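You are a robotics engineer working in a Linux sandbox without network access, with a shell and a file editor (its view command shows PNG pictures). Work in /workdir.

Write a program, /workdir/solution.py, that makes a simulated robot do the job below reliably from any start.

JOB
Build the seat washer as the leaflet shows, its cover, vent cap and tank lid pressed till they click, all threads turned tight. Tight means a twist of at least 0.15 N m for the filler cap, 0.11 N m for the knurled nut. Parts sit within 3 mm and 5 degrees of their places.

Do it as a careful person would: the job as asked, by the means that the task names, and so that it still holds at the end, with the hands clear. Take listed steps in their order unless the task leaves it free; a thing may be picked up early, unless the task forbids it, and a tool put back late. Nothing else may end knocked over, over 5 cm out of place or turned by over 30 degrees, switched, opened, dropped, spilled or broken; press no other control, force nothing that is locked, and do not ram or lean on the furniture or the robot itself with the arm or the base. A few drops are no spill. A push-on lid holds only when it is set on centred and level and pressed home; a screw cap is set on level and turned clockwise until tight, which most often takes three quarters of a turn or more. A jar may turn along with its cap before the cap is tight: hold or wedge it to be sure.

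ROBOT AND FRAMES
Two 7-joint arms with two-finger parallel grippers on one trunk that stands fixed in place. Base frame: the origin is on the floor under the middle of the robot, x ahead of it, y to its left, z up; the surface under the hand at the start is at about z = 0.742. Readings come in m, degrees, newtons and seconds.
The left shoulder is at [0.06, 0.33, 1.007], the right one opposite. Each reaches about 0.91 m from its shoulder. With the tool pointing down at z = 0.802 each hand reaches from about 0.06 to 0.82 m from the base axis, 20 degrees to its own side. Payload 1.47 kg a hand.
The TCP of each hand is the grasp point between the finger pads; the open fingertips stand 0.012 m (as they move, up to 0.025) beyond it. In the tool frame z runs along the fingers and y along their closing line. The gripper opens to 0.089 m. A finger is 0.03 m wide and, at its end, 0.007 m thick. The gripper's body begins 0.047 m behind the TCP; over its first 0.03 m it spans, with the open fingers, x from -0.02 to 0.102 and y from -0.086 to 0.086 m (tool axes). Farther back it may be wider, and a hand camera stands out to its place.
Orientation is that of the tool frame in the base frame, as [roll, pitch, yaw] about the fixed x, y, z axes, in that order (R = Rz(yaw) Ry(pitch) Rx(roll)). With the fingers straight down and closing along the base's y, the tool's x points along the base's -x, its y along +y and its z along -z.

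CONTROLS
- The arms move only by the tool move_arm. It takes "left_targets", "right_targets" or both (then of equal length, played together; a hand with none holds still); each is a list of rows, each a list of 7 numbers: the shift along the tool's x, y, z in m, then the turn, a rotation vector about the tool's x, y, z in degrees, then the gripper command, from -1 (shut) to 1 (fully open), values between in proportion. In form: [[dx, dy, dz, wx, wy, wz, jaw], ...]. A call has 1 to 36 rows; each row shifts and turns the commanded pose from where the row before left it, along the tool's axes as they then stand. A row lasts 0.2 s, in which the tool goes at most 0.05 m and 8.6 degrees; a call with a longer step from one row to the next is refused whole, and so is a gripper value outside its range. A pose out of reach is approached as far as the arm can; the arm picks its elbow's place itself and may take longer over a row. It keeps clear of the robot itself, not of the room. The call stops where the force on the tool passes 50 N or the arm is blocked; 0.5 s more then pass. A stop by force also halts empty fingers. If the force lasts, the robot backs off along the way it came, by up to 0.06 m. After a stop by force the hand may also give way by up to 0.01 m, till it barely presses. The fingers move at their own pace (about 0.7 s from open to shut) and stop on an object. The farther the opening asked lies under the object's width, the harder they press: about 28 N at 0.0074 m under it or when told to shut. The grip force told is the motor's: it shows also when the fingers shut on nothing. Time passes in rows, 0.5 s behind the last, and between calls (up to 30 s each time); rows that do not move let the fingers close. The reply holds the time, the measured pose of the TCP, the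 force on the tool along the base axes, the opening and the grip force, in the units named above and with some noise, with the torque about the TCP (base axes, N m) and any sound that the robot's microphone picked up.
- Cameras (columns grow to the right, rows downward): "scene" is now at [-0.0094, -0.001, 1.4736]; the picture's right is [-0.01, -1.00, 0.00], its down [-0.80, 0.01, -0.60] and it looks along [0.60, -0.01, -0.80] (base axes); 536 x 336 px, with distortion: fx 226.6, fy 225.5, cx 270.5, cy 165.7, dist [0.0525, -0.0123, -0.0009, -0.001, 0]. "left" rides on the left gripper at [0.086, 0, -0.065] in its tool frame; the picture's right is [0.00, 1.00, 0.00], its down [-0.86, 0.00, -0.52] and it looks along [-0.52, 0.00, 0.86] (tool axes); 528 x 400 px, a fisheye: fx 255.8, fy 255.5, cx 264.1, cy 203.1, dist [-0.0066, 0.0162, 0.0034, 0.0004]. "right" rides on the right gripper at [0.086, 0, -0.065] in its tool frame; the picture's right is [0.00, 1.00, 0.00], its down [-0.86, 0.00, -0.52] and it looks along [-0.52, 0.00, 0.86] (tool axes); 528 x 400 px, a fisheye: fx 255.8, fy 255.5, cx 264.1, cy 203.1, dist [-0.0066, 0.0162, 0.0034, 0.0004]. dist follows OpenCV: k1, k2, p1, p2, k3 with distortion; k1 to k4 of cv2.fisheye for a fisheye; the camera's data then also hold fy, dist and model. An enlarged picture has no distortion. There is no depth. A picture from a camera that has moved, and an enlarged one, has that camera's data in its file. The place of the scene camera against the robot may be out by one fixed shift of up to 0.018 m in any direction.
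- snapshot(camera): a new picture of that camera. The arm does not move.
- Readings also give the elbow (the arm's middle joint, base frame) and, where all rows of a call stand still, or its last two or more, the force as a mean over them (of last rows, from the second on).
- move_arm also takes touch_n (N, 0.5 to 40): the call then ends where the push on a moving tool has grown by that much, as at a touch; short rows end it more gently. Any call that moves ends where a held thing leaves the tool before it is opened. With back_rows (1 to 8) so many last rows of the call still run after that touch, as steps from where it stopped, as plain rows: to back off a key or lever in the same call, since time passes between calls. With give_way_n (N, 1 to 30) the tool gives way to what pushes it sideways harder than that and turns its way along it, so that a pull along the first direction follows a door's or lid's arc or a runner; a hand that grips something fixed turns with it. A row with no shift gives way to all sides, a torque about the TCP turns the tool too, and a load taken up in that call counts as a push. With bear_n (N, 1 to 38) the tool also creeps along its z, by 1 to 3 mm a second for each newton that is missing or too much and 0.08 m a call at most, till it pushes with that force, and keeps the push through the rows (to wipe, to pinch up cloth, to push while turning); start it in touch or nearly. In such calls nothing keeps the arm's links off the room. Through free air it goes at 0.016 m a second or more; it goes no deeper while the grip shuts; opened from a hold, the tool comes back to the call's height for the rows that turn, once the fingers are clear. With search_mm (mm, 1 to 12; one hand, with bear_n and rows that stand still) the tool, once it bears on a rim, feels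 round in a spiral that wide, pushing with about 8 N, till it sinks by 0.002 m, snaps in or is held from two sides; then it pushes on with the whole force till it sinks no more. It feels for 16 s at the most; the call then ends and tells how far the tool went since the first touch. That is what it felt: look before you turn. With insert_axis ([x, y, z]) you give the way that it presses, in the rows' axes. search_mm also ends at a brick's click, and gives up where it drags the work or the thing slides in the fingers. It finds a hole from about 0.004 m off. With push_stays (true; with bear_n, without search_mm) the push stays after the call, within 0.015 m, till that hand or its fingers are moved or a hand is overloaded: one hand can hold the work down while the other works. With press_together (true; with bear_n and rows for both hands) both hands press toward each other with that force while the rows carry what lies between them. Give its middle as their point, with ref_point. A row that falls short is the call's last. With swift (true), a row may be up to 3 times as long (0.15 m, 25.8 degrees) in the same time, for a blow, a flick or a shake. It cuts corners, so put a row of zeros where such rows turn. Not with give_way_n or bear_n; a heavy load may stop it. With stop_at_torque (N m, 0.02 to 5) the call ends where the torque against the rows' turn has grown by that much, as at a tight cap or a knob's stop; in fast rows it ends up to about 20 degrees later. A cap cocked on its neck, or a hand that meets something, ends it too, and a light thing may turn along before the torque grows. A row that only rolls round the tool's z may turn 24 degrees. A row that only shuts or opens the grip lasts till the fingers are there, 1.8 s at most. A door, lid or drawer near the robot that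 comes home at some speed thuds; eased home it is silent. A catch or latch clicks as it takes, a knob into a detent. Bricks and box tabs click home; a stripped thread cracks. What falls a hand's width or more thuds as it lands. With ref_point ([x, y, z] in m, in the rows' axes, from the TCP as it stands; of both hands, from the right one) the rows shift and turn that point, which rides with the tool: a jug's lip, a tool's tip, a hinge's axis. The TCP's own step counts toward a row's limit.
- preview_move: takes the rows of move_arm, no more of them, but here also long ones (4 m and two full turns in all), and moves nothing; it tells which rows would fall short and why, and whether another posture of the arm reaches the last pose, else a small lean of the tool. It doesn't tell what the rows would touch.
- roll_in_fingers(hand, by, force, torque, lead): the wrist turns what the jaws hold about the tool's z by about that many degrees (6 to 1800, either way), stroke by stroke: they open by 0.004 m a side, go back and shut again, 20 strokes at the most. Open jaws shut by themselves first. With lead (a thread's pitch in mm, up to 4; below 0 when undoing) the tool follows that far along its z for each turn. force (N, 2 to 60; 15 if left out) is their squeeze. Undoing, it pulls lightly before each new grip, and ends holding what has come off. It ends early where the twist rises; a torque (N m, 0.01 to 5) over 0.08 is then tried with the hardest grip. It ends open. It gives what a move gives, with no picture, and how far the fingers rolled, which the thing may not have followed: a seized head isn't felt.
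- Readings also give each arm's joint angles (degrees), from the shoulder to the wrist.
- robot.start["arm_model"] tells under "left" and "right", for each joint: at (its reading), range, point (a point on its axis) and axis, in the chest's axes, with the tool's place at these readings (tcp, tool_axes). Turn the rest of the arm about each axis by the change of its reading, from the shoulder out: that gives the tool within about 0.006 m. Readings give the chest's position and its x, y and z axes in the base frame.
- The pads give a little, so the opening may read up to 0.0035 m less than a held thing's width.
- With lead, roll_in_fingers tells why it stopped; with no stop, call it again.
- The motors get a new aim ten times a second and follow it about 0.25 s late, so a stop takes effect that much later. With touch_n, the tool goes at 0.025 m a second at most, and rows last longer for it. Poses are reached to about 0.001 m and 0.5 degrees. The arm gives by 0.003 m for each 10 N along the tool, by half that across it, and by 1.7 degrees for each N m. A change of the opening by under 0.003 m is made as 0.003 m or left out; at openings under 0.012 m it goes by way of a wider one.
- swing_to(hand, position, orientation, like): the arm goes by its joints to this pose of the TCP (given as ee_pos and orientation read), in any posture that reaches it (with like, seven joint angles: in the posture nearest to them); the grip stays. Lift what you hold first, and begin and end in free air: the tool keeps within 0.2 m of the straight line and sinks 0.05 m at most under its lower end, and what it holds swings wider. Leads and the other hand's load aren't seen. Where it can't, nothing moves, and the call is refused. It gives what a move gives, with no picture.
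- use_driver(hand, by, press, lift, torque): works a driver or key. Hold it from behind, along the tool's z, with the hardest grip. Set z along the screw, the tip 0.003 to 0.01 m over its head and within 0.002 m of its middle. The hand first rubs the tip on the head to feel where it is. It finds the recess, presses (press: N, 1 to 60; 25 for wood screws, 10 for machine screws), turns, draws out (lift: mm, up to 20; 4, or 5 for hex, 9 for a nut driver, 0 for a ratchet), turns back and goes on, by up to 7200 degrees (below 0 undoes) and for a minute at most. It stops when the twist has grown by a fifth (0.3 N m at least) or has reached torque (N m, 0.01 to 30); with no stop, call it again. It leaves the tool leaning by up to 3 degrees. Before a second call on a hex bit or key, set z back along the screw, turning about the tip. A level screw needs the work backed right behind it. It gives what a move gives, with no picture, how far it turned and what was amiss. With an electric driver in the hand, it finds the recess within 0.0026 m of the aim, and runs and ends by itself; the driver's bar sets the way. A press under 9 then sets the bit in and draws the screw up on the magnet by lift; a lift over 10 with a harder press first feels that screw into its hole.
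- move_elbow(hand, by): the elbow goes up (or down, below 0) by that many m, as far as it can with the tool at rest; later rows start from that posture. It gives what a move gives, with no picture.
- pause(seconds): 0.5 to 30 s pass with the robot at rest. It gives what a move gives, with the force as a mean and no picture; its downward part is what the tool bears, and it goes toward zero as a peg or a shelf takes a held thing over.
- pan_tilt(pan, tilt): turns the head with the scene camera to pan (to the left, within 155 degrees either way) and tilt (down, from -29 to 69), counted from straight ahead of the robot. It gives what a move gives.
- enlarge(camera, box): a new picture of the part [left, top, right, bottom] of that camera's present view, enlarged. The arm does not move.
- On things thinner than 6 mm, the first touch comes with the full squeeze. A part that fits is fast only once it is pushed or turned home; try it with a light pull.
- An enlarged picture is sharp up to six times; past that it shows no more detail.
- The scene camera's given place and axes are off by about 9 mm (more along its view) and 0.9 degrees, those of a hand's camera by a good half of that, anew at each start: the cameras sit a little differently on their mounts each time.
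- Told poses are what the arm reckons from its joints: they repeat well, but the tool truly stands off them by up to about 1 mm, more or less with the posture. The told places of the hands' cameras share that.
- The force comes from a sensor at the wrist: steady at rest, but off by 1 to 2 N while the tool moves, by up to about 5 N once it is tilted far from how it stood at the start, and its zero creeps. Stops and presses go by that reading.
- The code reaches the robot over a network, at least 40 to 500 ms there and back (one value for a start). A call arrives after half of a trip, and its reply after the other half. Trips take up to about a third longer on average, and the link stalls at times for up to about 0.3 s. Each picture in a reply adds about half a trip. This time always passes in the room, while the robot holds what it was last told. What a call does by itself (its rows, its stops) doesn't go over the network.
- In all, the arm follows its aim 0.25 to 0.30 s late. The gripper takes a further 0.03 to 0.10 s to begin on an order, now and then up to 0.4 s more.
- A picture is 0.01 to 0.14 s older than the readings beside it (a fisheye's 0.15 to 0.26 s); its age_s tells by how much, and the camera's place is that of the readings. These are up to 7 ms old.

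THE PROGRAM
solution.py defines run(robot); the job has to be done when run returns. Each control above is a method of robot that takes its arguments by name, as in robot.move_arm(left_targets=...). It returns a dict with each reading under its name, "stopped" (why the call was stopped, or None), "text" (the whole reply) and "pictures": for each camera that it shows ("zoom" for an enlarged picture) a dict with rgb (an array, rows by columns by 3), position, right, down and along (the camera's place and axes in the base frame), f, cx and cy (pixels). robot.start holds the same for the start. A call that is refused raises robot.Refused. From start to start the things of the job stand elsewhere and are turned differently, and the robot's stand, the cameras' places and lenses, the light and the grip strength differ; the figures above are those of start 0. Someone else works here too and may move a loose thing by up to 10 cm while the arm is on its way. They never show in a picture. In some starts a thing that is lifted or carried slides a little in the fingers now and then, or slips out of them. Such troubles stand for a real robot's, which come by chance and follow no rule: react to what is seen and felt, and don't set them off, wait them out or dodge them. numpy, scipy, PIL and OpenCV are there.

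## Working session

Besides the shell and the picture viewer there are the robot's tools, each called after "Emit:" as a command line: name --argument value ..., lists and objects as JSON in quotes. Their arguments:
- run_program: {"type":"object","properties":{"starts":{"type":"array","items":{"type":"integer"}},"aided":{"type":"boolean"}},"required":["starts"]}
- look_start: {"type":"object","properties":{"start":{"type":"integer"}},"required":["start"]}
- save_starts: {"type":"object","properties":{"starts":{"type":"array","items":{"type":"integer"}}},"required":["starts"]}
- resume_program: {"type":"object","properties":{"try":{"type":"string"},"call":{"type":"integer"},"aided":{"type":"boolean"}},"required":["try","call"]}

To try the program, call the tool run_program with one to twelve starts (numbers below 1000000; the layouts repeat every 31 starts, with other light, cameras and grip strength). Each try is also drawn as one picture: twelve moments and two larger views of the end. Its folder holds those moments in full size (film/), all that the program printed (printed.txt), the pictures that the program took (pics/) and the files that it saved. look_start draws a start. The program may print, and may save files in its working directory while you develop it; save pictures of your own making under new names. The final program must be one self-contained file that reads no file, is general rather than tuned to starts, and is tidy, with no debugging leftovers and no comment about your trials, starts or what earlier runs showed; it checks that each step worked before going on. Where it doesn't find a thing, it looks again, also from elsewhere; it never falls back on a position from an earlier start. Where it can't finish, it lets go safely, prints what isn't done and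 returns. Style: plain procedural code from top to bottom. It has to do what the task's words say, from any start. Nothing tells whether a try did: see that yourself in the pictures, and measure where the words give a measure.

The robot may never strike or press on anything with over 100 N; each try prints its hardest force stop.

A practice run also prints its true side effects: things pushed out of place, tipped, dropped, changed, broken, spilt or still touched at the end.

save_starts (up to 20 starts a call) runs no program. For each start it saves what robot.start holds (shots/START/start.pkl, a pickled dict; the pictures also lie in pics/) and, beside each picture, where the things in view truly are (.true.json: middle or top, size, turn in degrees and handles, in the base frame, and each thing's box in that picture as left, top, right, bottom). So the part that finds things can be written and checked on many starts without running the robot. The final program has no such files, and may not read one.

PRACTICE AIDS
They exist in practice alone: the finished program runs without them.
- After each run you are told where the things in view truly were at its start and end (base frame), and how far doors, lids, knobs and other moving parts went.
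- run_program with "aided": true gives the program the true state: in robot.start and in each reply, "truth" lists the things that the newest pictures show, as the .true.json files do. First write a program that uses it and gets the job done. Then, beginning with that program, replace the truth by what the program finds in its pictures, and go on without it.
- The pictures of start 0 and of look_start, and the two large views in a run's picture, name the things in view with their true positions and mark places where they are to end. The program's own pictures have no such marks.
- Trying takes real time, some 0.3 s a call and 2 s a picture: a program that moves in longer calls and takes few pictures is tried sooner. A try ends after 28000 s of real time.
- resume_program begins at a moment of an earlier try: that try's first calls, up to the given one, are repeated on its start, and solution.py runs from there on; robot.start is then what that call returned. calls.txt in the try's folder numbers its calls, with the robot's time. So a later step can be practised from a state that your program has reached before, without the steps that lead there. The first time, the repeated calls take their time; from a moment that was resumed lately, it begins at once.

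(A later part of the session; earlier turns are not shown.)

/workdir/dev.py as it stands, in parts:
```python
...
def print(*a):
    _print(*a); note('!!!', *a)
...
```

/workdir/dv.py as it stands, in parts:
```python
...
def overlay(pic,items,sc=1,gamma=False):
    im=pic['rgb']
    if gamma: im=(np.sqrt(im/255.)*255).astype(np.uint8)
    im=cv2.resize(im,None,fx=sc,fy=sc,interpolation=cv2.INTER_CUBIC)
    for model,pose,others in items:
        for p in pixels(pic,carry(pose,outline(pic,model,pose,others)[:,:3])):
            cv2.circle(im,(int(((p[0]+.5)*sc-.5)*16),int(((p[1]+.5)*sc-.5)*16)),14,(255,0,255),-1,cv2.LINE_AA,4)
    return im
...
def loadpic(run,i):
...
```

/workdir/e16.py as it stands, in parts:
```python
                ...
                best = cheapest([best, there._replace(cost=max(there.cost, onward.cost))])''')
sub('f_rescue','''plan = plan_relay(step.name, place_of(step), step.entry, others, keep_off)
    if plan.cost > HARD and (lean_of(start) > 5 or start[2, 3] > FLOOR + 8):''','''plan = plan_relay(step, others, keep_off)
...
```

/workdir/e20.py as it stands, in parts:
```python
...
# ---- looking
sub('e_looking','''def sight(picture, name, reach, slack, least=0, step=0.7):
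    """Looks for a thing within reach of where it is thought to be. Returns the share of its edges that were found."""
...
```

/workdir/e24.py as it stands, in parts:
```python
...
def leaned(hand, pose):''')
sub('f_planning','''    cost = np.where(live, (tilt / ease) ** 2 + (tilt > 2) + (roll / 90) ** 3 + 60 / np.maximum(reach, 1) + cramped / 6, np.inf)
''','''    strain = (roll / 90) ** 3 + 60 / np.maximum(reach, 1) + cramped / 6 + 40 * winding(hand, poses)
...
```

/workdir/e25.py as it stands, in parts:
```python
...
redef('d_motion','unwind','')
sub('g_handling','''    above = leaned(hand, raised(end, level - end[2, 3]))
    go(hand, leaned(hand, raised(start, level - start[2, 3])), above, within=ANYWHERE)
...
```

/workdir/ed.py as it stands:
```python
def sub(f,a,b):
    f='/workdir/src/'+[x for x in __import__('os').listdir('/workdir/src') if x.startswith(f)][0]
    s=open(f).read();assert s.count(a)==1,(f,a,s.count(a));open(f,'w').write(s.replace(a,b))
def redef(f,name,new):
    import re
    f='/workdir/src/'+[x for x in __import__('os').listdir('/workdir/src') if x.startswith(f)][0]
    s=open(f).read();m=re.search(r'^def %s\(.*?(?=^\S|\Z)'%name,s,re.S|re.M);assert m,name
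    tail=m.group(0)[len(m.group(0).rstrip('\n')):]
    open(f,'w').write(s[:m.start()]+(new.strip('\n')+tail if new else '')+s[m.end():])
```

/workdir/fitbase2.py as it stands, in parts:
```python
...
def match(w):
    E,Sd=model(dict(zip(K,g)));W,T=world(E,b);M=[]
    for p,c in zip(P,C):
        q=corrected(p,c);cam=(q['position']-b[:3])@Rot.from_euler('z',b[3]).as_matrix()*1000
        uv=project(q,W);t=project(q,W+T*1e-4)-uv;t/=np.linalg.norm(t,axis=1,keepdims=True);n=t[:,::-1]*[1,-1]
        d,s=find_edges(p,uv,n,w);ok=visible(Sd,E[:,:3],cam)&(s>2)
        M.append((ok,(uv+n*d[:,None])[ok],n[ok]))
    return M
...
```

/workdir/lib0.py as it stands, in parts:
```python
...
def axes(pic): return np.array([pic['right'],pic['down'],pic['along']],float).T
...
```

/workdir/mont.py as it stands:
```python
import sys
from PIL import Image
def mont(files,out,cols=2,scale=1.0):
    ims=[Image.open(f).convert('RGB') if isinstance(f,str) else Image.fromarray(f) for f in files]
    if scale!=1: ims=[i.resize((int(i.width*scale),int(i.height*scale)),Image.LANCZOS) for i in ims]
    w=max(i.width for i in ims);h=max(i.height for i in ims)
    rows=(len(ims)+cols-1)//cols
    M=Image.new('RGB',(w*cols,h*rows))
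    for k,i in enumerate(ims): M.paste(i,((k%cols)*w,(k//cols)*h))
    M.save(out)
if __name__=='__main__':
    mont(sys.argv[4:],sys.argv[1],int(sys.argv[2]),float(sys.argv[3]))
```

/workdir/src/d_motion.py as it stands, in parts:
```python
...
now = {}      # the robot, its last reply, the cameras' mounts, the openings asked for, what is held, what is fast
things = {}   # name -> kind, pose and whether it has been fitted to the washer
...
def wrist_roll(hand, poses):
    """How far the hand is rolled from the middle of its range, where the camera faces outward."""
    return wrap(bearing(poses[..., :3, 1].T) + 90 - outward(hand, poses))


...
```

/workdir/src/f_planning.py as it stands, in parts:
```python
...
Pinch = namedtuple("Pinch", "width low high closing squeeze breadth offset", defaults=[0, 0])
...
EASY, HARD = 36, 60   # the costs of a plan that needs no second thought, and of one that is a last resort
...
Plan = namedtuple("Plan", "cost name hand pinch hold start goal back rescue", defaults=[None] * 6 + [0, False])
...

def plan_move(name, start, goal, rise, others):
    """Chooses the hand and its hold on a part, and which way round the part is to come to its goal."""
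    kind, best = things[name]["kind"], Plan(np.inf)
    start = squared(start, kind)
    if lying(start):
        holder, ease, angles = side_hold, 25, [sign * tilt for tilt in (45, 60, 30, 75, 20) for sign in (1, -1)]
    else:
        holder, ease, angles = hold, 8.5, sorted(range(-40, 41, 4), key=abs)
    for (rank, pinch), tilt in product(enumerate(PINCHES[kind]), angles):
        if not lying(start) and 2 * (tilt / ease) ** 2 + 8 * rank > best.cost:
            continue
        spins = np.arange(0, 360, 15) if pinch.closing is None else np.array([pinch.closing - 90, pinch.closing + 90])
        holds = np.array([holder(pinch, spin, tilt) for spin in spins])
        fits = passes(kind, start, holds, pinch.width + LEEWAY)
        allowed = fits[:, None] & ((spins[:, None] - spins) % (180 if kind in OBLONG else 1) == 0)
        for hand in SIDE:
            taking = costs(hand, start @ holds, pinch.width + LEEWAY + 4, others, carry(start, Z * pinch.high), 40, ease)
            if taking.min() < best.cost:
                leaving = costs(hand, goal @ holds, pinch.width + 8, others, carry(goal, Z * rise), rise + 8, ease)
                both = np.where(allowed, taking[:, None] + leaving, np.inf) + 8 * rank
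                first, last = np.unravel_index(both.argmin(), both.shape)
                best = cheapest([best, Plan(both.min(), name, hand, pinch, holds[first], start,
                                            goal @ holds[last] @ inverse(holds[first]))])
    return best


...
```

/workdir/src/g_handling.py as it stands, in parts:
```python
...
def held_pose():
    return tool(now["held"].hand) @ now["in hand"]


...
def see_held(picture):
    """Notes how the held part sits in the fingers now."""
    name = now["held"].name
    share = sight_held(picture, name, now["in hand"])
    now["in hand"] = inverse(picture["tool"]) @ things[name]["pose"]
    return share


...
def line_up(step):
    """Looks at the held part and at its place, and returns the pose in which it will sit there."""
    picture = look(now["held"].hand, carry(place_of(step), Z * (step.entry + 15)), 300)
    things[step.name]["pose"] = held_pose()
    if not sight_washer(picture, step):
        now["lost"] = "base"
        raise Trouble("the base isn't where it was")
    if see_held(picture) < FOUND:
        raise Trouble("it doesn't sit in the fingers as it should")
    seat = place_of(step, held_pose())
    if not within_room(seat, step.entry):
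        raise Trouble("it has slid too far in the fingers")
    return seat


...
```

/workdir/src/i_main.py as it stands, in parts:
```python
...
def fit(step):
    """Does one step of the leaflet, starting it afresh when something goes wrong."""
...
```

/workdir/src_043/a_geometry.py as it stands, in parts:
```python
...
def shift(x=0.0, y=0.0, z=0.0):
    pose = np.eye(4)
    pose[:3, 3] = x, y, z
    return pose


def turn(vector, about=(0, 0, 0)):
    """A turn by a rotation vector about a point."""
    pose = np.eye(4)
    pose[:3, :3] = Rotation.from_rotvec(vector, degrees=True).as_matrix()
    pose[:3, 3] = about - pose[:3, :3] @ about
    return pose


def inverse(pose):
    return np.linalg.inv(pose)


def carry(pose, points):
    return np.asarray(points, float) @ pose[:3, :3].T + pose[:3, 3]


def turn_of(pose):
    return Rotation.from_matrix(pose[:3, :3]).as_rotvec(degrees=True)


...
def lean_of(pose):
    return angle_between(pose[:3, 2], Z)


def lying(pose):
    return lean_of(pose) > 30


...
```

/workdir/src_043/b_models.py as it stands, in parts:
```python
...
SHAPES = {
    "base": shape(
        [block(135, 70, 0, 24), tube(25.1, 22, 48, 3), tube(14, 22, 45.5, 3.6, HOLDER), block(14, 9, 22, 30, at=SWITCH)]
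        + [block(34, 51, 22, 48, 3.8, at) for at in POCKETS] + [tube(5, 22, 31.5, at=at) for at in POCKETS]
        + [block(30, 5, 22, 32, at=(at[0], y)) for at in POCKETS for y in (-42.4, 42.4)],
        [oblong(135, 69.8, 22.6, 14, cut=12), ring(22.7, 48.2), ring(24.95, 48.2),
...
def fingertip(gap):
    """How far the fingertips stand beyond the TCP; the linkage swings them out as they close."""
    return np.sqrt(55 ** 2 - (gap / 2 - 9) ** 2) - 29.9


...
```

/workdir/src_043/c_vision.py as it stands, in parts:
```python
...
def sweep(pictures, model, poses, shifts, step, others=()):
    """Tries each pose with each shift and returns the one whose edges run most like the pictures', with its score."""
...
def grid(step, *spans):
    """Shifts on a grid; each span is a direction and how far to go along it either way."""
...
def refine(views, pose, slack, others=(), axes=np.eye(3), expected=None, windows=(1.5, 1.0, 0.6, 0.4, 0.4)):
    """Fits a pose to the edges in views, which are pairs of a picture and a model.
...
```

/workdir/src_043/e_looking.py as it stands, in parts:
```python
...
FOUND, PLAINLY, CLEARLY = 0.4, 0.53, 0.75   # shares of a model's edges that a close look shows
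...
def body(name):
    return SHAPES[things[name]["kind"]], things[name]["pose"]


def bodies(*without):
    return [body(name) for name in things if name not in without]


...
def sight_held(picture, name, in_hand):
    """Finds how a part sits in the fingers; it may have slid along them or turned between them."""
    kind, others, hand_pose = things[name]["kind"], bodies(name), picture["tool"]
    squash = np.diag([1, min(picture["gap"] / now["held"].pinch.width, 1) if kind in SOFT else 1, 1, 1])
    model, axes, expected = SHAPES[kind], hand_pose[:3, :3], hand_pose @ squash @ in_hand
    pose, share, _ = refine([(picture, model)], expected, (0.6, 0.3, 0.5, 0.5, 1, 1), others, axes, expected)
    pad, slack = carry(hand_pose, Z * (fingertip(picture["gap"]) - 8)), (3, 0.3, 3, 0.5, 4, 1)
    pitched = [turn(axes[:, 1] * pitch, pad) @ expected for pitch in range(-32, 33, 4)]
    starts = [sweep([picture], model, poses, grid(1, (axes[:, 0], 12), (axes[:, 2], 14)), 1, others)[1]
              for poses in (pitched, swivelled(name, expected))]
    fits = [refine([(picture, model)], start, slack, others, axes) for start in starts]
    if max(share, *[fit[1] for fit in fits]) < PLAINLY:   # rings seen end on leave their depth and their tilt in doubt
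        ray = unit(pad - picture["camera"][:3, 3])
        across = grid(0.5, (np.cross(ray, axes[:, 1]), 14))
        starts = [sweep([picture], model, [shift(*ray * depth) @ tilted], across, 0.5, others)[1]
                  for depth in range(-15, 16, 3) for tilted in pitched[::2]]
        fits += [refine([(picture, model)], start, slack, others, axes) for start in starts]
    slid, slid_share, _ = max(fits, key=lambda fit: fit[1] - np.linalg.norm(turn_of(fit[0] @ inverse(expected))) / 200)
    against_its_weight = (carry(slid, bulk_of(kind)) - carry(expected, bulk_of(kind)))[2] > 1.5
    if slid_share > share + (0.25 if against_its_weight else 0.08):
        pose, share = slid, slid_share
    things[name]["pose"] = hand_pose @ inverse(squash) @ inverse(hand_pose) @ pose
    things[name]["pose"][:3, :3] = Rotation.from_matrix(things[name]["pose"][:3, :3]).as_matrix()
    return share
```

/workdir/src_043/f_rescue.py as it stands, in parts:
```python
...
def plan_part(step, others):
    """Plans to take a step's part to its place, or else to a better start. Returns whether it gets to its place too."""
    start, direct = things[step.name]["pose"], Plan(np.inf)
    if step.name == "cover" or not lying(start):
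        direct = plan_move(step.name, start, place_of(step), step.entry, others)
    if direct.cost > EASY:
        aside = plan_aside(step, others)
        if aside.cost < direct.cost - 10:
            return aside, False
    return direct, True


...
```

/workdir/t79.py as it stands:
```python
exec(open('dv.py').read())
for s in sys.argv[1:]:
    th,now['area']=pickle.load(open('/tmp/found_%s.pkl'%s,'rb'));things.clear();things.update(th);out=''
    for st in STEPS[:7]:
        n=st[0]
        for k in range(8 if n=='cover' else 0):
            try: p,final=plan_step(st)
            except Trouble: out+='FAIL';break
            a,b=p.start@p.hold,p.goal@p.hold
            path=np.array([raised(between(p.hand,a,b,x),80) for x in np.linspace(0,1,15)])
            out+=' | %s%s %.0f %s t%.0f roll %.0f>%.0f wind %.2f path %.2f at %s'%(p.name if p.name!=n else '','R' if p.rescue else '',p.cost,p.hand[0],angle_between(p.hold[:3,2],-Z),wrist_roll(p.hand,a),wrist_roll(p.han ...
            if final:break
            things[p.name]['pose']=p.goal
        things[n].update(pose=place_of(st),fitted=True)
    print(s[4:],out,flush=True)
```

View /workdir/v.png

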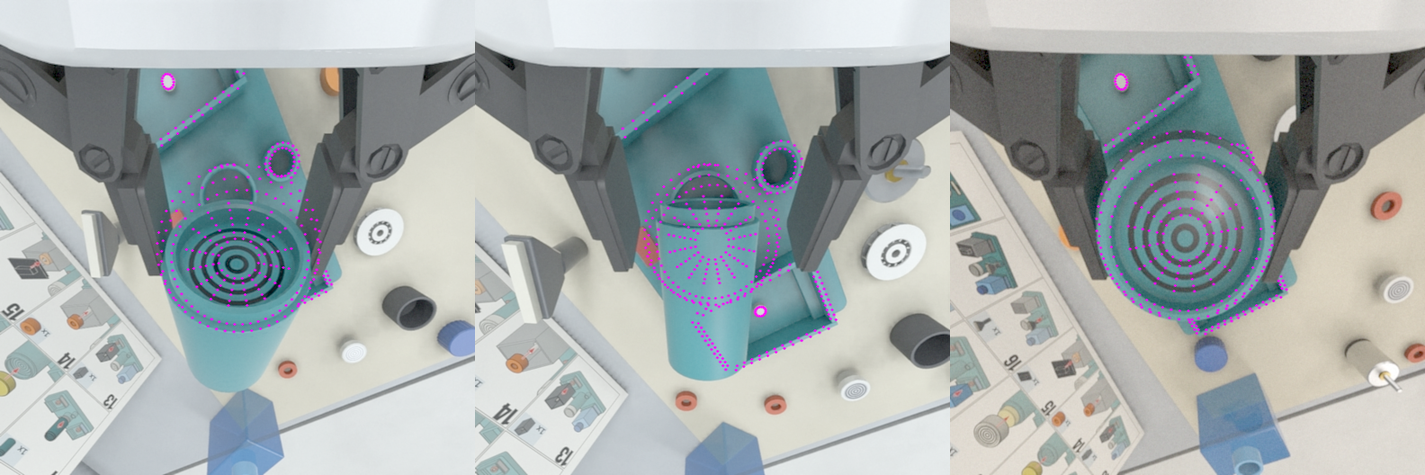

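```bash
cd /workdir; python3 - <<'E'
import glob,re,collections,numpy as np
D=collections.defaultdict(list)
for f in glob.glob('runs/04[1-4]*/log.txt')+glob.glob('runs/038*/log.txt'):
    for l in open(f):
        m=re.match(r'\s+held (.*?) ([\d.]+) d\[',l)
        if m: D[m.group(1).split()[-1]].append((float(m.group(2)),f[5:-8]))
for k,v in D.items():
    v.sort();print(k,len(v),'median',v[len(v)//2][0],[(a,b[1:].replace('_start',':')) for a,b in v[:5]])
E
cat src/c_vision.py | sed -n 1,192p
```

```text
cover 79 median 0.73 [(0.44, '41:20'), (0.44, '44:57'), (0.46, '41:20'), (0.55, '41:21'), (0.57, '38:44')]
seal 123 median 0.95 [(0.6, '42:96'), (0.65, '41:21'), (0.65, '43:78'), (0.67, '38:97'), (0.7, '38:65')]
boot 50 median 0.88 [(0.67, '42:51'), (0.73, '41:16'), (0.79, '38:67'), (0.82, '41:25'), (0.83, '38:41')]
motor 48 median 0.91 [(0.83, '38:41'), (0.84, '41:21'), (0.86, '42:72'), (0.88, '38:67'), (0.88, '38:93')]
impeller 48 median 0.82 [(0.74, '41:18'), (0.74, '42:101'), (0.76, '38:93'), (0.76, '38:94'), (0.76, '41:25')]
nut 51 median 0.85 [(0.78, '42:48'), (0.79, '38:42'), (0.8, '38:41'), (0.8, '38:67'), (0.8, '38:70')]
foam 45 median 0.9 [(0.76, '42:99'), (0.78, '42:51'), (0.79, '41:25'), (0.8, '42:95'), (0.82, '38:67')]
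vent 45 median 0.94 [(0.88, '41:25'), (0.88, '42:51'), (0.89, '38:67'), (0.89, '42:99'), (0.9, '38:65')]
clean 51 median 0.84 [(0.74, '43:50'), (0.74, '43:54'), (0.77, '42:96'), (0.78, '43:78'), (0.79, '38:42')]
strainer 46 median 0.89 [(0.83, '38:67'), (0.83, '42:72'), (0.84, '38:42'), (0.84, '41:25'), (0.84, '43:57')]
cap 45 median 0.88 [(0.69, '42:102'), (0.78, '38:97'), (0.79, '41:21'), (0.8, '38:46'), (0.8, '43:75')]
waste 49 median 0.87 [(0.75, '42:51'), (0.77, '41:19'), (0.8, '42:95'), (0.8, '43:50'), (0.81, '38:45')]
float 43 median 0.95 [(0.83, '38:43'), (0.9, '41:27'), (0.91, '38:67'), (0.92, '42:96'), (0.93, '38:41')]
lid 46 median 0.87 [(0.78, '43:104'), (0.8, '42:51'), (0.81, '38:42'), (0.82, '42:96'), (0.82, '43:49')]
nozzle 51 median 0.8 [(0.54, '42:51'), (0.6, '42:51'), (0.61, '38:94'), (0.61, '41:21'), (0.61, '42:99')]
# ---------------------------------------------------------------- matching models to pictures
# A picture is an enlarged (pinhole) view with the camera's pose and the hand it rides on.

def pixels(picture, points):
    local = carry(inverse(picture["camera"]), points)
    return local[..., :2] / np.maximum(local[..., 2:], 1.0) * picture["f"] + picture["centre"]


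def sample(image, at):
    at = np.asarray(at, np.float32)
    flat = at.reshape(-1, at.shape[-2], 2)
    found = [cv2.remap(image, flat[k:k + 30000], None, cv2.INTER_LINEAR, borderMode=cv2.BORDER_REPLICATE)
             for k in range(0, len(flat), 30000)]
    return np.concatenate(found).reshape(at.shape[:-1] + image.shape[2:])


def in_frame(picture, at):
    return ((at > 3) & (at < np.array(picture["rgb"].shape[1::-1]) - 4)).all(-1)


def pixels_per_mm(picture, point):
    return picture["f"] / max(carry(inverse(picture["camera"]), point)[2], 30)


def develop(picture):
    """Adds a smoothed copy with the shadows lifted, and its level of noise."""
    tone = cv2.GaussianBlur(16 * np.sqrt(picture["rgb"].astype(np.float32) + 8), (0, 0), 0.8)
    noise = np.median(np.linalg.norm(np.diff(tone, axis=1), axis=2))
    return dict(picture, tone=tone, noise=max(noise, 0.6), fields={})


def unhidden(points, eye, model, pose, margin):
    """Which points are seen from the eye past a body, found by marching along the lines of sight."""
    points, eye = carry(inverse(pose), points), carry(inverse(pose), eye)
    ray, length = unit(eye - points), np.linalg.norm(eye - points, axis=1)
    to_middle = Z * model["height"] / 2 - points
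    nearest = np.clip((to_middle * ray).sum(1), 0, length)
    size = span(model)
    live = np.flatnonzero(np.linalg.norm(to_middle - nearest[:, None] * ray, axis=1) < size)
    seen, gone = np.ones(len(points), bool), np.full(len(points), 0.8)
    for _ in range(45):
        if not len(live):
            break
        gap = distance(model["solids"], points[live] + ray[live] * gone[live, None])
        seen[live[gap < margin]] = False
        gone[live] += np.maximum(gap, 0.7)
        live = live[(gap >= margin) & (gone[live] < np.minimum(length[live] - 20, nearest[live] + size))]
    return seen


def thinned(at, cell):
    """The indices of pixels that leave one in each cell of a grid."""
    return np.unique(np.round(at / cell) @ (1, 4096), return_index=True)[1]


def outline(picture, model, pose, others):
    """The model's edge samples that the picture should show; if it gives a spacing, no closer together than that."""
    eye = picture["camera"][:3, 3]
    edges = [model["edges"]]
    for radius, low, high, x, y in model["walls"]:
        local = carry(inverse(pose), eye) - (x, y, 0)
        if np.hypot(*local[:2]) > 1.5 * radius:
            for s in (-1, 1):
                a = np.arctan2(local[1], local[0]) + s * np.arccos(radius / np.hypot(*local[:2]))
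                foot = radius * np.array([np.cos(a), np.sin(a), 0]) + (x, y, 0)
                edges.append(line(foot + Z * low, foot + Z * high, int(np.clip((high - low) / 3, 3, 20))))
    edges = np.vstack(edges)
    edges = edges[in_frame(picture, pixels(picture, carry(pose, edges[:, :3])))]
    if others is None:
        return edges
    edges = edges[unhidden(carry(pose, edges[:, :3]), eye, model, pose, -0.35)]
    for body, place in [(hand_shape(picture["gap"]), picture["tool"] @ FINGER_OFFSET), *others]:
        edges = edges[unhidden(carry(pose, edges[:, :3]), eye, body, place, -0.1)]
    if "spacing" in picture:
        cell = picture["spacing"] * pixels_per_mm(picture, pose[:3, 3])
        return edges[thinned(pixels(picture, carry(pose, edges[:, :3])), cell)]
    return edges


def edge_normals(picture, pose, edges):
    at = pixels(picture, carry(pose, edges[:, :3]))
    along = unit(pixels(picture, carry(pose, edges[:, :3] + 0.1 * edges[:, 3:])) - at)
    return at, along[:, ::-1] * (1, -1)


def edge_field(picture, level):
    """The direction of edges (as a doubled angle) in the picture made smaller by 2 ** (level / 2).

    If the picture has a gate, only edges beside it count.
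    """
    if level not in picture["fields"]:
        factor = 2 ** (-level / 2)
        small = cv2.resize(picture["tone"], None, fx=factor, fy=factor, interpolation=cv2.INTER_AREA)
        dx, dy = cv2.Sobel(small, -1, 1, 0) / 8, cv2.Sobel(small, -1, 0, 1) / 8
        xx, yy, xy = (dx * dx).sum(2), (dy * dy).sum(2), (dx * dy).sum(2)
        field = np.dstack([xx - yy, 2 * xy]) / (xx + yy + 25 + 4 * np.median(xx + yy))[..., None]
        field[[0, -1]], field[:, [0, -1]] = 0, 0
        if "gate" in picture:
            field *= cv2.dilate(cv2.resize(picture["gate"], field.shape[1::-1], interpolation=cv2.INTER_AREA), None)[..., None]
        picture["fields"][level] = cv2.GaussianBlur(field, (0, 0), 0.7), factor
    return picture["fields"][level]


def sweep(pictures, model, poses, shifts, step, others=()):
    """Tries each pose with each shift and returns the one whose edges run most like the pictures', with its score."""
    best = (0, poses[0])
    for pose in poses:
        total, count = np.zeros(len(shifts)), 1
        for picture in pictures:
            edges = outline(picture, model, pose, others)
            if len(edges) < 8:
                continue
            cell = step * pixels_per_mm(picture, carry(pose, Z * model["height"]))
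            field, factor = edge_field(picture, max(0, int(round(2 * np.log2(cell / 1.3)))))
            at, normal = edge_normals(picture, pose, edges)
            apart = thinned(at, 1.5 * cell)
            wanted = np.c_[normal[:, 0] ** 2 - normal[:, 1] ** 2, 2 * normal[:, 0] * normal[:, 1]][apart]
            points, moves = carry(inverse(picture["camera"]) @ pose, edges[apart, :3]), shifts @ picture["camera"][:3, :3]
            x, y, z = (np.add.outer(moves[:, k], points[:, k], dtype=np.float32) for k in range(3))
            zoom, centre = np.float32(picture["f"] * factor) / z, np.float32((picture["centre"] + 0.5) * factor - 0.5)
            found = cv2.remap(field, x * zoom + centre[0], y * zoom + centre[1], cv2.INTER_LINEAR)
            total += found.reshape(len(shifts), -1) @ np.float32(wanted.ravel())
            count += len(apart)
        if total.max() / np.sqrt(count) > best[0]:
            best = (total.max() / np.sqrt(count), shift(*shifts[total.argmax()]) @ pose)
    return best


def grid(step, *spans):
    """Shifts on a grid; each span is a direction and how far to go along it either way."""
    shifts = np.zeros((1, 3))
    for direction, reach in spans:
        count = int(np.ceil(reach / step))
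        shifts = (shifts[:, None] + np.arange(-count, count + 1)[:, None] * step * direction).reshape(-1, 3)
    return shifts


def nearest_edges(picture, at, normal, window):
    """For each sample: how far along its normal the likeliest edge lies, in pixels, and its strength."""
    steps = np.arange(-np.ceil(window) - 1, np.ceil(window) + 1.1, 0.5)
    spots = at[:, None] + normal[:, None] * steps[:, None]
    along = normal[:, None, ::-1] * (1, -1)
    profile = sum(sample(picture["tone"], spots + k * along) for k in (-1.2, 0, 1.2)) / 3
    slope, steps = np.linalg.norm(profile[:, 2:] - profile[:, :-2], axis=2), steps[1:-1]
    peaks = (slope[:, 1:-1] > slope[:, :-2]) & (slope[:, 1:-1] >= slope[:, 2:])
    merit = peaks * np.minimum(slope[:, 1:-1], 25) ** 0.7 * np.exp(-1.5 * (steps[1:-1] / window) ** 2)
    rows, k = np.arange(len(at)), merit.argmax(1) + 1
    before, top, after = slope[rows, k - 1], slope[rows, k], slope[rows, k + 1]
    between = 0.25 * (before - after) / np.minimum(before - 2 * top + after, -1e-6)
    return steps[k] + np.clip(between, -0.25, 0.25), top * (merit.max(1) > 0) / picture["noise"]


def refine(views, pose, slack, others=(), axes=np.eye(3), expected=None, windows=(1.5, 1.0, 0.6, 0.4, 0.4)):
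    """Fits a pose to the edges in views, which are pairs of a picture and a model.

    slack tells how far the pose may stray from the expected one: three shifts along
    the axes and three turns about them. Returns the pose, the share of the model's
    edges that were found, and how many were in view.
    """
    expected = pose if expected is None else expected
    middle = Z * views[0][1]["height"] * 0.7
    share, count = 0.0, 0
    for window in windows:
        pivot, rows, found = carry(pose, middle), [], []
        for picture, model in views:
            edges = outline(picture, model, pose, others)
            if not len(edges):
                continue
            scale = pixels_per_mm(picture, pivot)
            at, normal = edge_normals(picture, pose, edges)
            miss, strength = nearest_edges(picture, at, normal, max(window * scale, 1.5))
            points = carry(pose, edges[:, :3])
            moves = [np.broadcast_to(a, points.shape) for a in axes.T] + [np.cross(np.radians(a), points - pivot) for a in axes.T]
            slopes = np.array([((pixels(picture, points + 0.01 * m) - at) * normal).sum(1) * 100 for m in moves]).T
            scatter = np.hypot(0.3, 0.1 * scale)
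            rows.append(np.c_[slopes / scatter, miss / scatter, np.clip((strength - 1.5) / 3, 0, 1)])
            found.append((strength > 2.2) & (np.abs(miss) < 2.5 * scatter))
        if not rows:
            return pose, 0.0, 0
        rows, found = np.vstack(rows), np.concatenate(found)
        share, count = found.mean(), len(found)
        slopes, miss, trust = rows[:, :6], rows[:, 6], rows[:, 7] * min(1, 60 / count)
        strayed = np.r_[(pivot - carry(expected, middle)) @ axes, turn_of(pose @ inverse(expected)) @ axes]
        stiffness, change = 1 / np.square(slack), np.zeros(6)
        for _ in range(6):
            weight = trust / (1 + ((miss - slopes @ change) / (1 + 2 * window)) ** 2) ** 2
            change = np.linalg.solve(slopes.T * weight @ slopes + np.diag(stiffness),
                                     slopes.T * weight @ miss - stiffness * strayed)
        pose = shift(*axes @ change[:3]) @ turn(axes @ change[3:], pivot) @ pose
    return pose, share, count
```

```bash
cd /workdir; export OMP_NUM_THREADS=1; grep -n "FOUND" src/*.py | cut -c1-170; cat > e26.py <<'E'
exec(open('ed.py').read())
sub('e_looking','''    if max(share, *[fit[1] for fit in fits]) < PLAINLY:   # rings''','''    if max(share, *[fit[1] for fit in fits]) < CLEARLY - 0.1:   # it may have swung far round under its own weight
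        swung = [turn(axes[:, 1] * pitch, pad) @ expected for pitch in range(-95, 96, 5) if abs(pitch) > 30]
        start = sweep([picture], model, swung, grid(1, (axes[:, 0], 14), (axes[:, 2], 14)), 1, others)[1]
        fits.append(refine([(picture, model)], start, slack, others, axes))
    if max(share, *[fit[1] for fit in fits]) < PLAINLY:   # rings''')
sub('e_looking','''/ 200)
    against''','''/ 200)
    against''')
sub('g_handling','''    if see_held(picture) < FOUND:''','''    if see_held(picture) < FOUND or lean_of(held_pose()) > 35:''')
E
python3 e26.py; cat > t80.py <<'E'
exec(open('dv.py').read())
import re
ims=[]
for run in sys.argv[1:]:
    run,thr=run.split(':');L=open('runs/%s/log.txt'%run).read().split('\n')
    for k,l in enumerate(L):
        m=re.match(r'\s+held (.*?) ([\d.]+) d\[',l)
        if m and float(m.group(2))<float(thr):
            i=int([re.match(r'#(\d+) picture',x).group(1) for x in L[:k] if re.match(r'#(\d+) picture',x)][-1])
            p=loadpic(run,i);things.clear();things.update(p['things']);now.update(p['now']);h=now['held'];now['held']=Plan(*h)._replace(pinch=Pinch(*h[3]))
            name=m.group(1);t0=time.time();s=sight_held(p,name,now['in hand']);d=inverse(p['tool'])@things[name]['pose']
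            print(run,i,name,'was',m.group(2),'now %.2f'%s,(d-now['in hand'])[:3,3].round(1),turn_of(d@inverse(now['in hand'])).round(1),'lean %.0f'%lean_of(things[name]['pose']),'%.1fs'%(time.time()-t0))
            ims.append(cv2.resize(overlay(p,[(*body(name),bodies(name))]),(330,330)))
while len(ims)%4: ims.append(ims[0]*0)
cv2.imwrite('v.png',cv2.cvtColor(np.vstack([np.hstack(ims[k:k+4]) for k in range(0,len(ims),4)]),cv2.COLOR_RGB2BGR))
E
python3 t80.py 044_start57:0.62 041_start20:0.62 041_start21:0.66 038_start44:0.62 042_start51:0.62 042_start96:0.62 042_start101:0.64
```

```text
src/e_looking.py:3:FOUND, PLAINLY, CLEARLY = 0.4, 0.53, 0.75   # shares of a model's edges that a close look shows
src/g_handling.py:181:    if see_held(picture) < FOUND:
044_start57 40 cover was 0.44 now 0.44 [3.3 0.6 3.3] [-0.1 -1.5 -0.7] lean 2 5.4s
041_start20 242 cover was 0.46 now 0.78 [14.7 -0.2 34.5] [-0.  23.6  0.2] lean 23 6.3s
041_start20 251 cover was 0.44 now 0.80 [15.1 -0.  34.8] [-0.  23.8  0.1] lean 23 6.7s
041_start21 41 first seal was 0.65 now 0.65 [ 0.8  0.  -1. ] [ 0.1 -1.   0. ] lean 1 0.3s
041_start21 249 cover was 0.55 now 0.71 [-0.8 -0.6  0.3] [ 0.1 -0.4  0.5] lean 1 0.4s
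041_start21 530 nozzle was 0.61 now 0.61 [ 0.  -0.7  0.1] [ 0.6  0.7 -0.2] lean 1 0.5s
038_start44 259 cover was 0.57 now 0.73 [-0.8 -0.3 -0.1] [ 0.  -0.3  0.3] lean 0 0.4s
042_start51 238 nozzle was 0.6 now 0.80 [-0.3  0.4 -1.5] [ 3.9  1.3 -8. ] lean 1 0.4s
042_start51 658 nozzle was 0.54 now 0.66 [ 0.7  0.3 -0.6] [-1.5  0.9 -9.2] lean 1 0.5s
042_start96 96 second seal was 0.6 now 0.60 [ 0.8  0.2 -0.3] [ 0.2 -0.6  0.1] lean 1 0.7s
```

View /workdir/v.png

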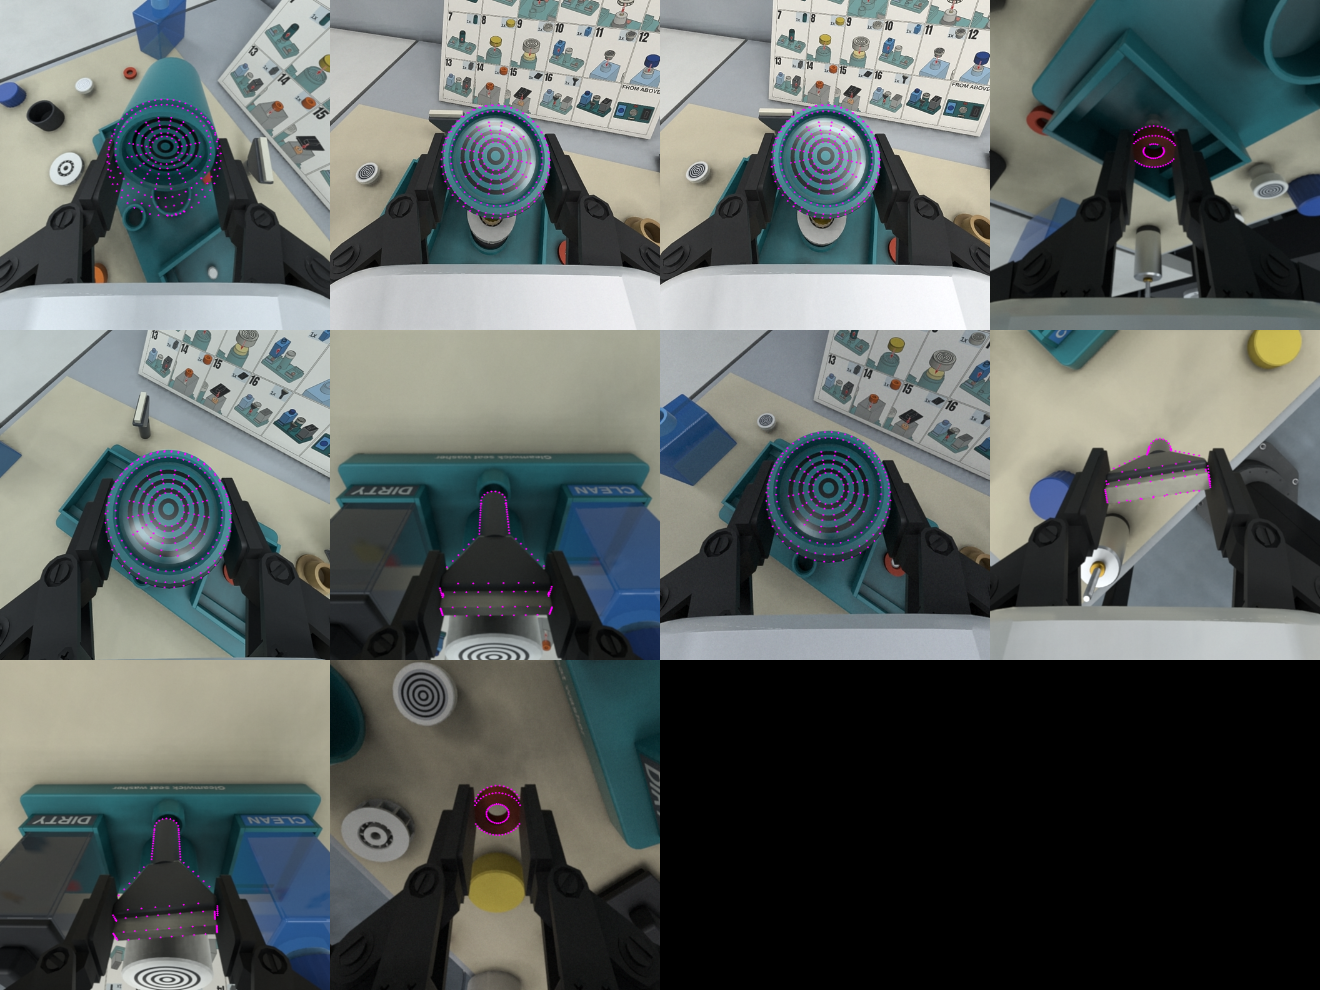

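```bash
cd /workdir; export OMP_NUM_THREADS=1; cat > e27.py <<'E'
exec(open('ed.py').read())
sub('e_looking','''key=lambda fit: fit[1] - np.linalg.norm(turn_of(fit[0] @ inverse(expected))) / 200)''','''key=lambda fit: fit[1] - min(np.linalg.norm(turn_of(fit[0] @ inverse(expected))), 24) / 200)''')
sub('e_looking','FOUND, PLAINLY, CLEARLY = 0.4, 0.53, 0.75','PLAINLY, CLEARLY = 0.53, 0.75         ')
sub('g_handling','see_held(picture) < FOUND','see_held(picture) < PLAINLY - 0.03')
E
python3 e27.py; head -5 src/e_looking.py; sed -i 's/^    slid, slid_share, _ = max/    if DEBUG: note([round(f[1],2) for f in fits])\n&/' src/e_looking.py; sed -i '1a DEBUG=True;note=print' t80.py; python3 t80.py 044_start57:0.62; sed -i '/if DEBUG: note(\[round/d' src/e_looking.py; head -5 dv.py; grep -n DEBUG dv.py
```

```text
# ---------------------------------------------------------------- looking

PLAINLY, CLEARLY = 0.53, 0.75            # shares of a model's edges that a close look shows
SOFT = ("seal", "foam", "boot")             # the kinds that give in the fingers

[np.float64(0.47), np.float64(0.37), np.float64(0.44), np.float64(0.33), np.float64(0.37), np.float64(0.38), np.float64(0.33), np.float64(0.29), np.float64(0.31), np.float64(0.29), np.float64(0.3), np.float64(0.32), np.float64(0.31), np.float64(0.36), np.float64(0.43), np.float64(0.3), np.float64(0.29), np.float64(0.29), np.float64(0.26), np.float64(0.29), np.float64(0.36), np.float64(0.32), np.float64(0.38), np.float64(0.36), np.float64(0.38), np.float64(0.33), np.float64(0.31), np.float64(0.28), np.float64(0.31), np.float64(0.34), np.float64(0.36), np.float64(0.35), np.float64(0.38), np.float64(0.34), np.float64(0.35), np.float64(0.38), np.float64(0.3), np.float64(0.32), np.float64(0.34), np.float64(0.39), np.float64(0.39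), np.float64(0.36), np.float64(0.46), np.float64(0.41), np.float64(0.39), np.float64(0.36), np.float64(0.3), np.float64(0.31), np.float64(0.44), np.float64(0.38), np.float64(0.38), np.float64(0.38), np.float64(0.44), np.float64(0.39), np.float64(0.38), np.float64(0.31), np.float64(0.36), np.float64(0.42), np.float64(0.36), np.float64(0.31), np.float64(0.4), np.float64(0.34), np.float64(0.39), np.float64(0.38), np.float64(0.33), np.float64(0.36), np.float64(0.39), np.float64(0.33), np.float64(0.35), np.float64(0.37), np.float64(0.38), np.float64(0.39), np.float64(0.38), np.float64(0.38), np.float64(0.32), np.float64(0.36), np.float64(0.38), np.float64(0.34), np.float64(0.37), np.float64(0.39), np.float64(0.37), np.float64(0.34), np.float64(0.33), np.float64(0.37), np.float64(0.4), np.float64(0.39), np.float64(0.3), np.float64(0.38), np.float64(0.37), np.float64(0.37), np.float64(0.36), np.float64(0.28), np.float64(0.3), np.float64(0.48), np.float64(0.37), np.float64(0.28), np.float64(0.34), np.float64(0.4), np.float64(0.38), np.float64(0.33), np.float64(0.32), np.float64(0.34)]
044_start57 40 cover was 0.44 now 0.44 [3.3 0.6 3.3] [-0.1 -1.5 -0.7] lean 2 6.0s
import glob,pickle,sys,time
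for f in sorted(glob.glob('/workdir/src/[a-y]_*.py')): exec(compile(open(f).read(),f,'exec'))
from mont import mont
now['failed']=[]
np.set_printoptions(precision=2,suppress=True,linewidth=170)
82:DEBUG=False
```

```bash
cd /workdir; export OMP_NUM_THREADS=1; sed -i 's/^PLAINLY, CLEARLY = 0.53, 0.75 *#/PLAINLY, CLEARLY = 0.53, 0.75     #/; s/^SOFT = ("seal", "foam", "boot") *#/SOFT = ("seal", "foam", "boot")   #/' src/e_looking.py; cat > t81.py <<'E'
exec(open('dv.py').read())
p=loadpic('044_start57',40);things.clear();things.update(p['things']);now.update(p['now']);h=now['held'];now['held']=Plan(*h)._replace(pinch=Pinch(*h[3]))
t=[t for t in p['truth'] if t['name']=='motor cover'][0];print(t)
T=p['tool'];axes=T[:3,:3];exp=T@now['in hand'];pad=carry(T,Z*(fingertip(p['gap'])-8));m=SHAPES['cover']
for pitch in (-55,55):
    q=turn(axes[:,1]*pitch,pad)@exp;d=(np.array(t['centre'])*1000-carry(q,Z*m['height']/2));print(pitch,d@axes,lean_of(q))
    q=shift(*d)@q;r=refine([(p,m)],q,(3,.3,3,.5,4,1),bodies('cover'),axes);print(r[1:])
    if pitch==-55 or np.linalg.norm(d)<30: im=overlay(p,[(m,r[0],bodies('cover'))])
cv2.imwrite('v.png',im[...,::-1])
E
python3 t81.py; grep -n '"cover"' -A4 src/b_models.py
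```

```text
{'name': 'motor cover', 'centre': [0.669, -0.098, 0.926], 'size': [0.058, 0.058, 0.104], 'yaw': -135.0, 'tilt': 55, 'foot_top_z': [0.869, 0.982]}
-55 [32.45  0.8  57.86] 55.064628419554005
(np.float64(0.18181818181818182), 121)
55 [18.37  0.8  19.18] 54.93564323150996
(np.float64(0.8166089965397924), 289)
67:    "cover": shape([tube(28.9, 0, 96.5), tube(25.8, 96, 104, 3.5)],
68-                   [ring(25.9, 104, 48), ring(22.6, 104, 48), ring(28.8, 96.2, 48), ring(28.6, 0.5, 48), ring(26, 0, 24)]
69-                   + [ring(r, 96.8, 16) for r in (18.6, 16.5, 13.95, 11.9, 9.3, 7.25)],
70-                   [(28.9, 1, 88), (28.9, 88, 96), (25.85, 98, 103.5)]),
71-    "foam": shape([tube(21.9, 0, 16.8), tube(20.6, 16, 18)], [ring(22, 16.8, 60), ring(22, 1.2)], [(22, 1, 16)]),
```

```bash
cd /workdir; export OMP_NUM_THREADS=1; cat > e28.py <<'E'
exec(open('ed.py').read())
sub('e_looking','''swung, grid(1, (axes[:, 0], 14), (axes[:, 2], 14)), 1, others)[1]
        fits.append(refine([(picture, model)], start, slack, others, axes))''','''swung, grid(1, (axes[:, 0], 26), (axes[:, 2], 26)), 1, others)[1]
        fits.append(refine([(picture, model)], start, slack, others, axes))''')
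sub('f_planning','''def plan_move(name, start, goal, rise, others):''','''def plan_move(name, start, goal, rise, others, steepest=75):''')
sub('f_planning','''for tilt in (45, 60, 30, 75, 20) for sign''','''for tilt in (45, 60, 30, 75, 20) if tilt <= steepest for sign''')
sub('f_planning','''                both = np.where(allowed, taking[:, None] + leaving, np.inf) + 8 * rank
''','''                rolling = np.abs(wrist_roll(hand, start @ holds)[:, None] - wrist_roll(hand, goal @ holds)) / 40 * lying(start)
                both = np.where(allowed, taking[:, None] + leaving + rolling, np.inf) + 8 * rank
''')
sub('f_rescue','''step.entry, others)
    if direct.cost > EASY''','''step.entry, others, 60)   # any steeper, the hand hides the place
    if direct.cost > EASY''')
E
python3 e28.py; sed -i '2d' t80.py; python3 t80.py 044_start57:0.62 041_start20:0.62 041_start21:0.66;python3 t79.py $(cat /tmp/s0) > o1.txt & python3 t79.py $(cat /tmp/s1) > o2.txt; wait; cat o1.txt o2.txt
```

```text
044_start57 40 cover was 0.44 now 0.81 [74.6  2.3 61.6] [-1.1 55.  -1.2] lean 55 0.8s
041_start20 242 cover was 0.46 now 0.78 [14.7 -0.2 34.5] [-0.  23.6  0.2] lean 23 5.9s
041_start20 251 cover was 0.44 now 0.80 [15.1 -0.  34.8] [-0.  23.8  0.1] lean 23 6.0s
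041_start21 41 first seal was 0.65 now 0.65 [ 0.8  0.  -1. ] [ 0.1 -1.   0. ] lean 1 0.2s
041_start21 249 cover was 0.55 now 0.71 [-0.8 -0.6  0.3] [ 0.1 -0.4  0.5] lean 1 0.3s
041_start21 530 nozzle was 0.61 now 0.61 [ 0.  -0.7  0.1] [ 0.6  0.7 -0.2] lean 1 0.3s
start62  |  7 r t0 roll -22>7 wind 0.00 path 0.00 at 
start64  | R 39 r t75 roll 45>-85 wind 0.00 path 0.05 at [ 485. -212.] |  8 r t0 roll 24>7 wind 0.00 path 0.00 at 
start66  |  19 l t45 roll 83>92 wind 0.00 path 0.00 at 
start68  |  20 l t60 roll -42>-56 wind 0.00 path 0.00 at 
start39  |  21 r t60 roll 31>62 wind 0.00 path 0.00 at 
start41  |  7 r t0 roll -3>4 wind 0.00 path 0.00 at 
start74  |  19 r t45 roll 84>83 wind 0.00 path 0.00 at 
start14  |  18 l t45 roll -68>-79 wind 0.00 path 0.00 at 
start16  | R 35 r t60 roll 91>-53 wind 0.00 path 0.00 at [509. 152.] |  9 r t0 roll -7>2 wind 0.00 path 0.00 at 
start18  |  22 r t75 roll -29>-71 wind 0.00 path 0.00 at [482. 172.] |  13 r t8 roll -5>4 wind 0.00 path 0.00 at 
start20  |  30 r t75 roll 100>74 wind 0.00 path 0.00 at [515.  50.] |  11 r t0 roll 5>-6 wind 0.00 path 0.00 at 
start22  | cap 25 l t20 roll 6>-8 wind 0.00 path 0.00 at [492. 141.] |  19 l t60 roll -72>-60 wind 0.00 path 0.00 at 
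start24  |  22 l t60 roll -113>-98 wind 0.00 path 0.00 at 
start26  |  22 r t60 roll -87>-67 wind 0.00 path 0.00 at 
start63  |  19 r t60 roll -60>-57 wind 0.00 path 0.00 at 
start34  |  19 r t45 roll -65>-95 wind 0.00 path 0.00 at 
start36  |  32 r t60 roll 2>60 wind 0.00 path 0.00 at 
start69  |  21 l t60 roll -109>-59 wind 0.00 path 0.00 at 
start71  |  26 r t60 roll 141>102 wind 0.00 path 0.00 at 
start42  |  18 l t60 roll -62>-63 wind 0.00 path 0.00 at 
start13  |  25 r t60 roll 68>55 wind 0.00 path 0.00 at 
start15  |  19 r t45 roll -92>-97 wind 0.00 path 0.00 at 
start17  |  20 r t60 roll -40>-52 wind 0.00 path 0.00 at 
start19  |  20 r t45 roll -60>-89 wind 0.00 path 0.00 at 
start21  |  21 r t60 roll 39>70 wind 0.00 path 0.00 at 
start23  |  19 r t45 roll -88>-91 wind 0.00 path 0.00 at 
start25  |  25 r t75 roll -10>-70 wind 0.00 path 0.00 at [452.  71.] |  8 r t0 roll -1>-3 wind 0.00 path 0.00 at 
start27  |  19 r t75 roll -20>-74 wind 0.00 path 0.00 at [423.  89.] |  8 r t0 roll -4>7 wind 0.00 path 0.00 at 
```

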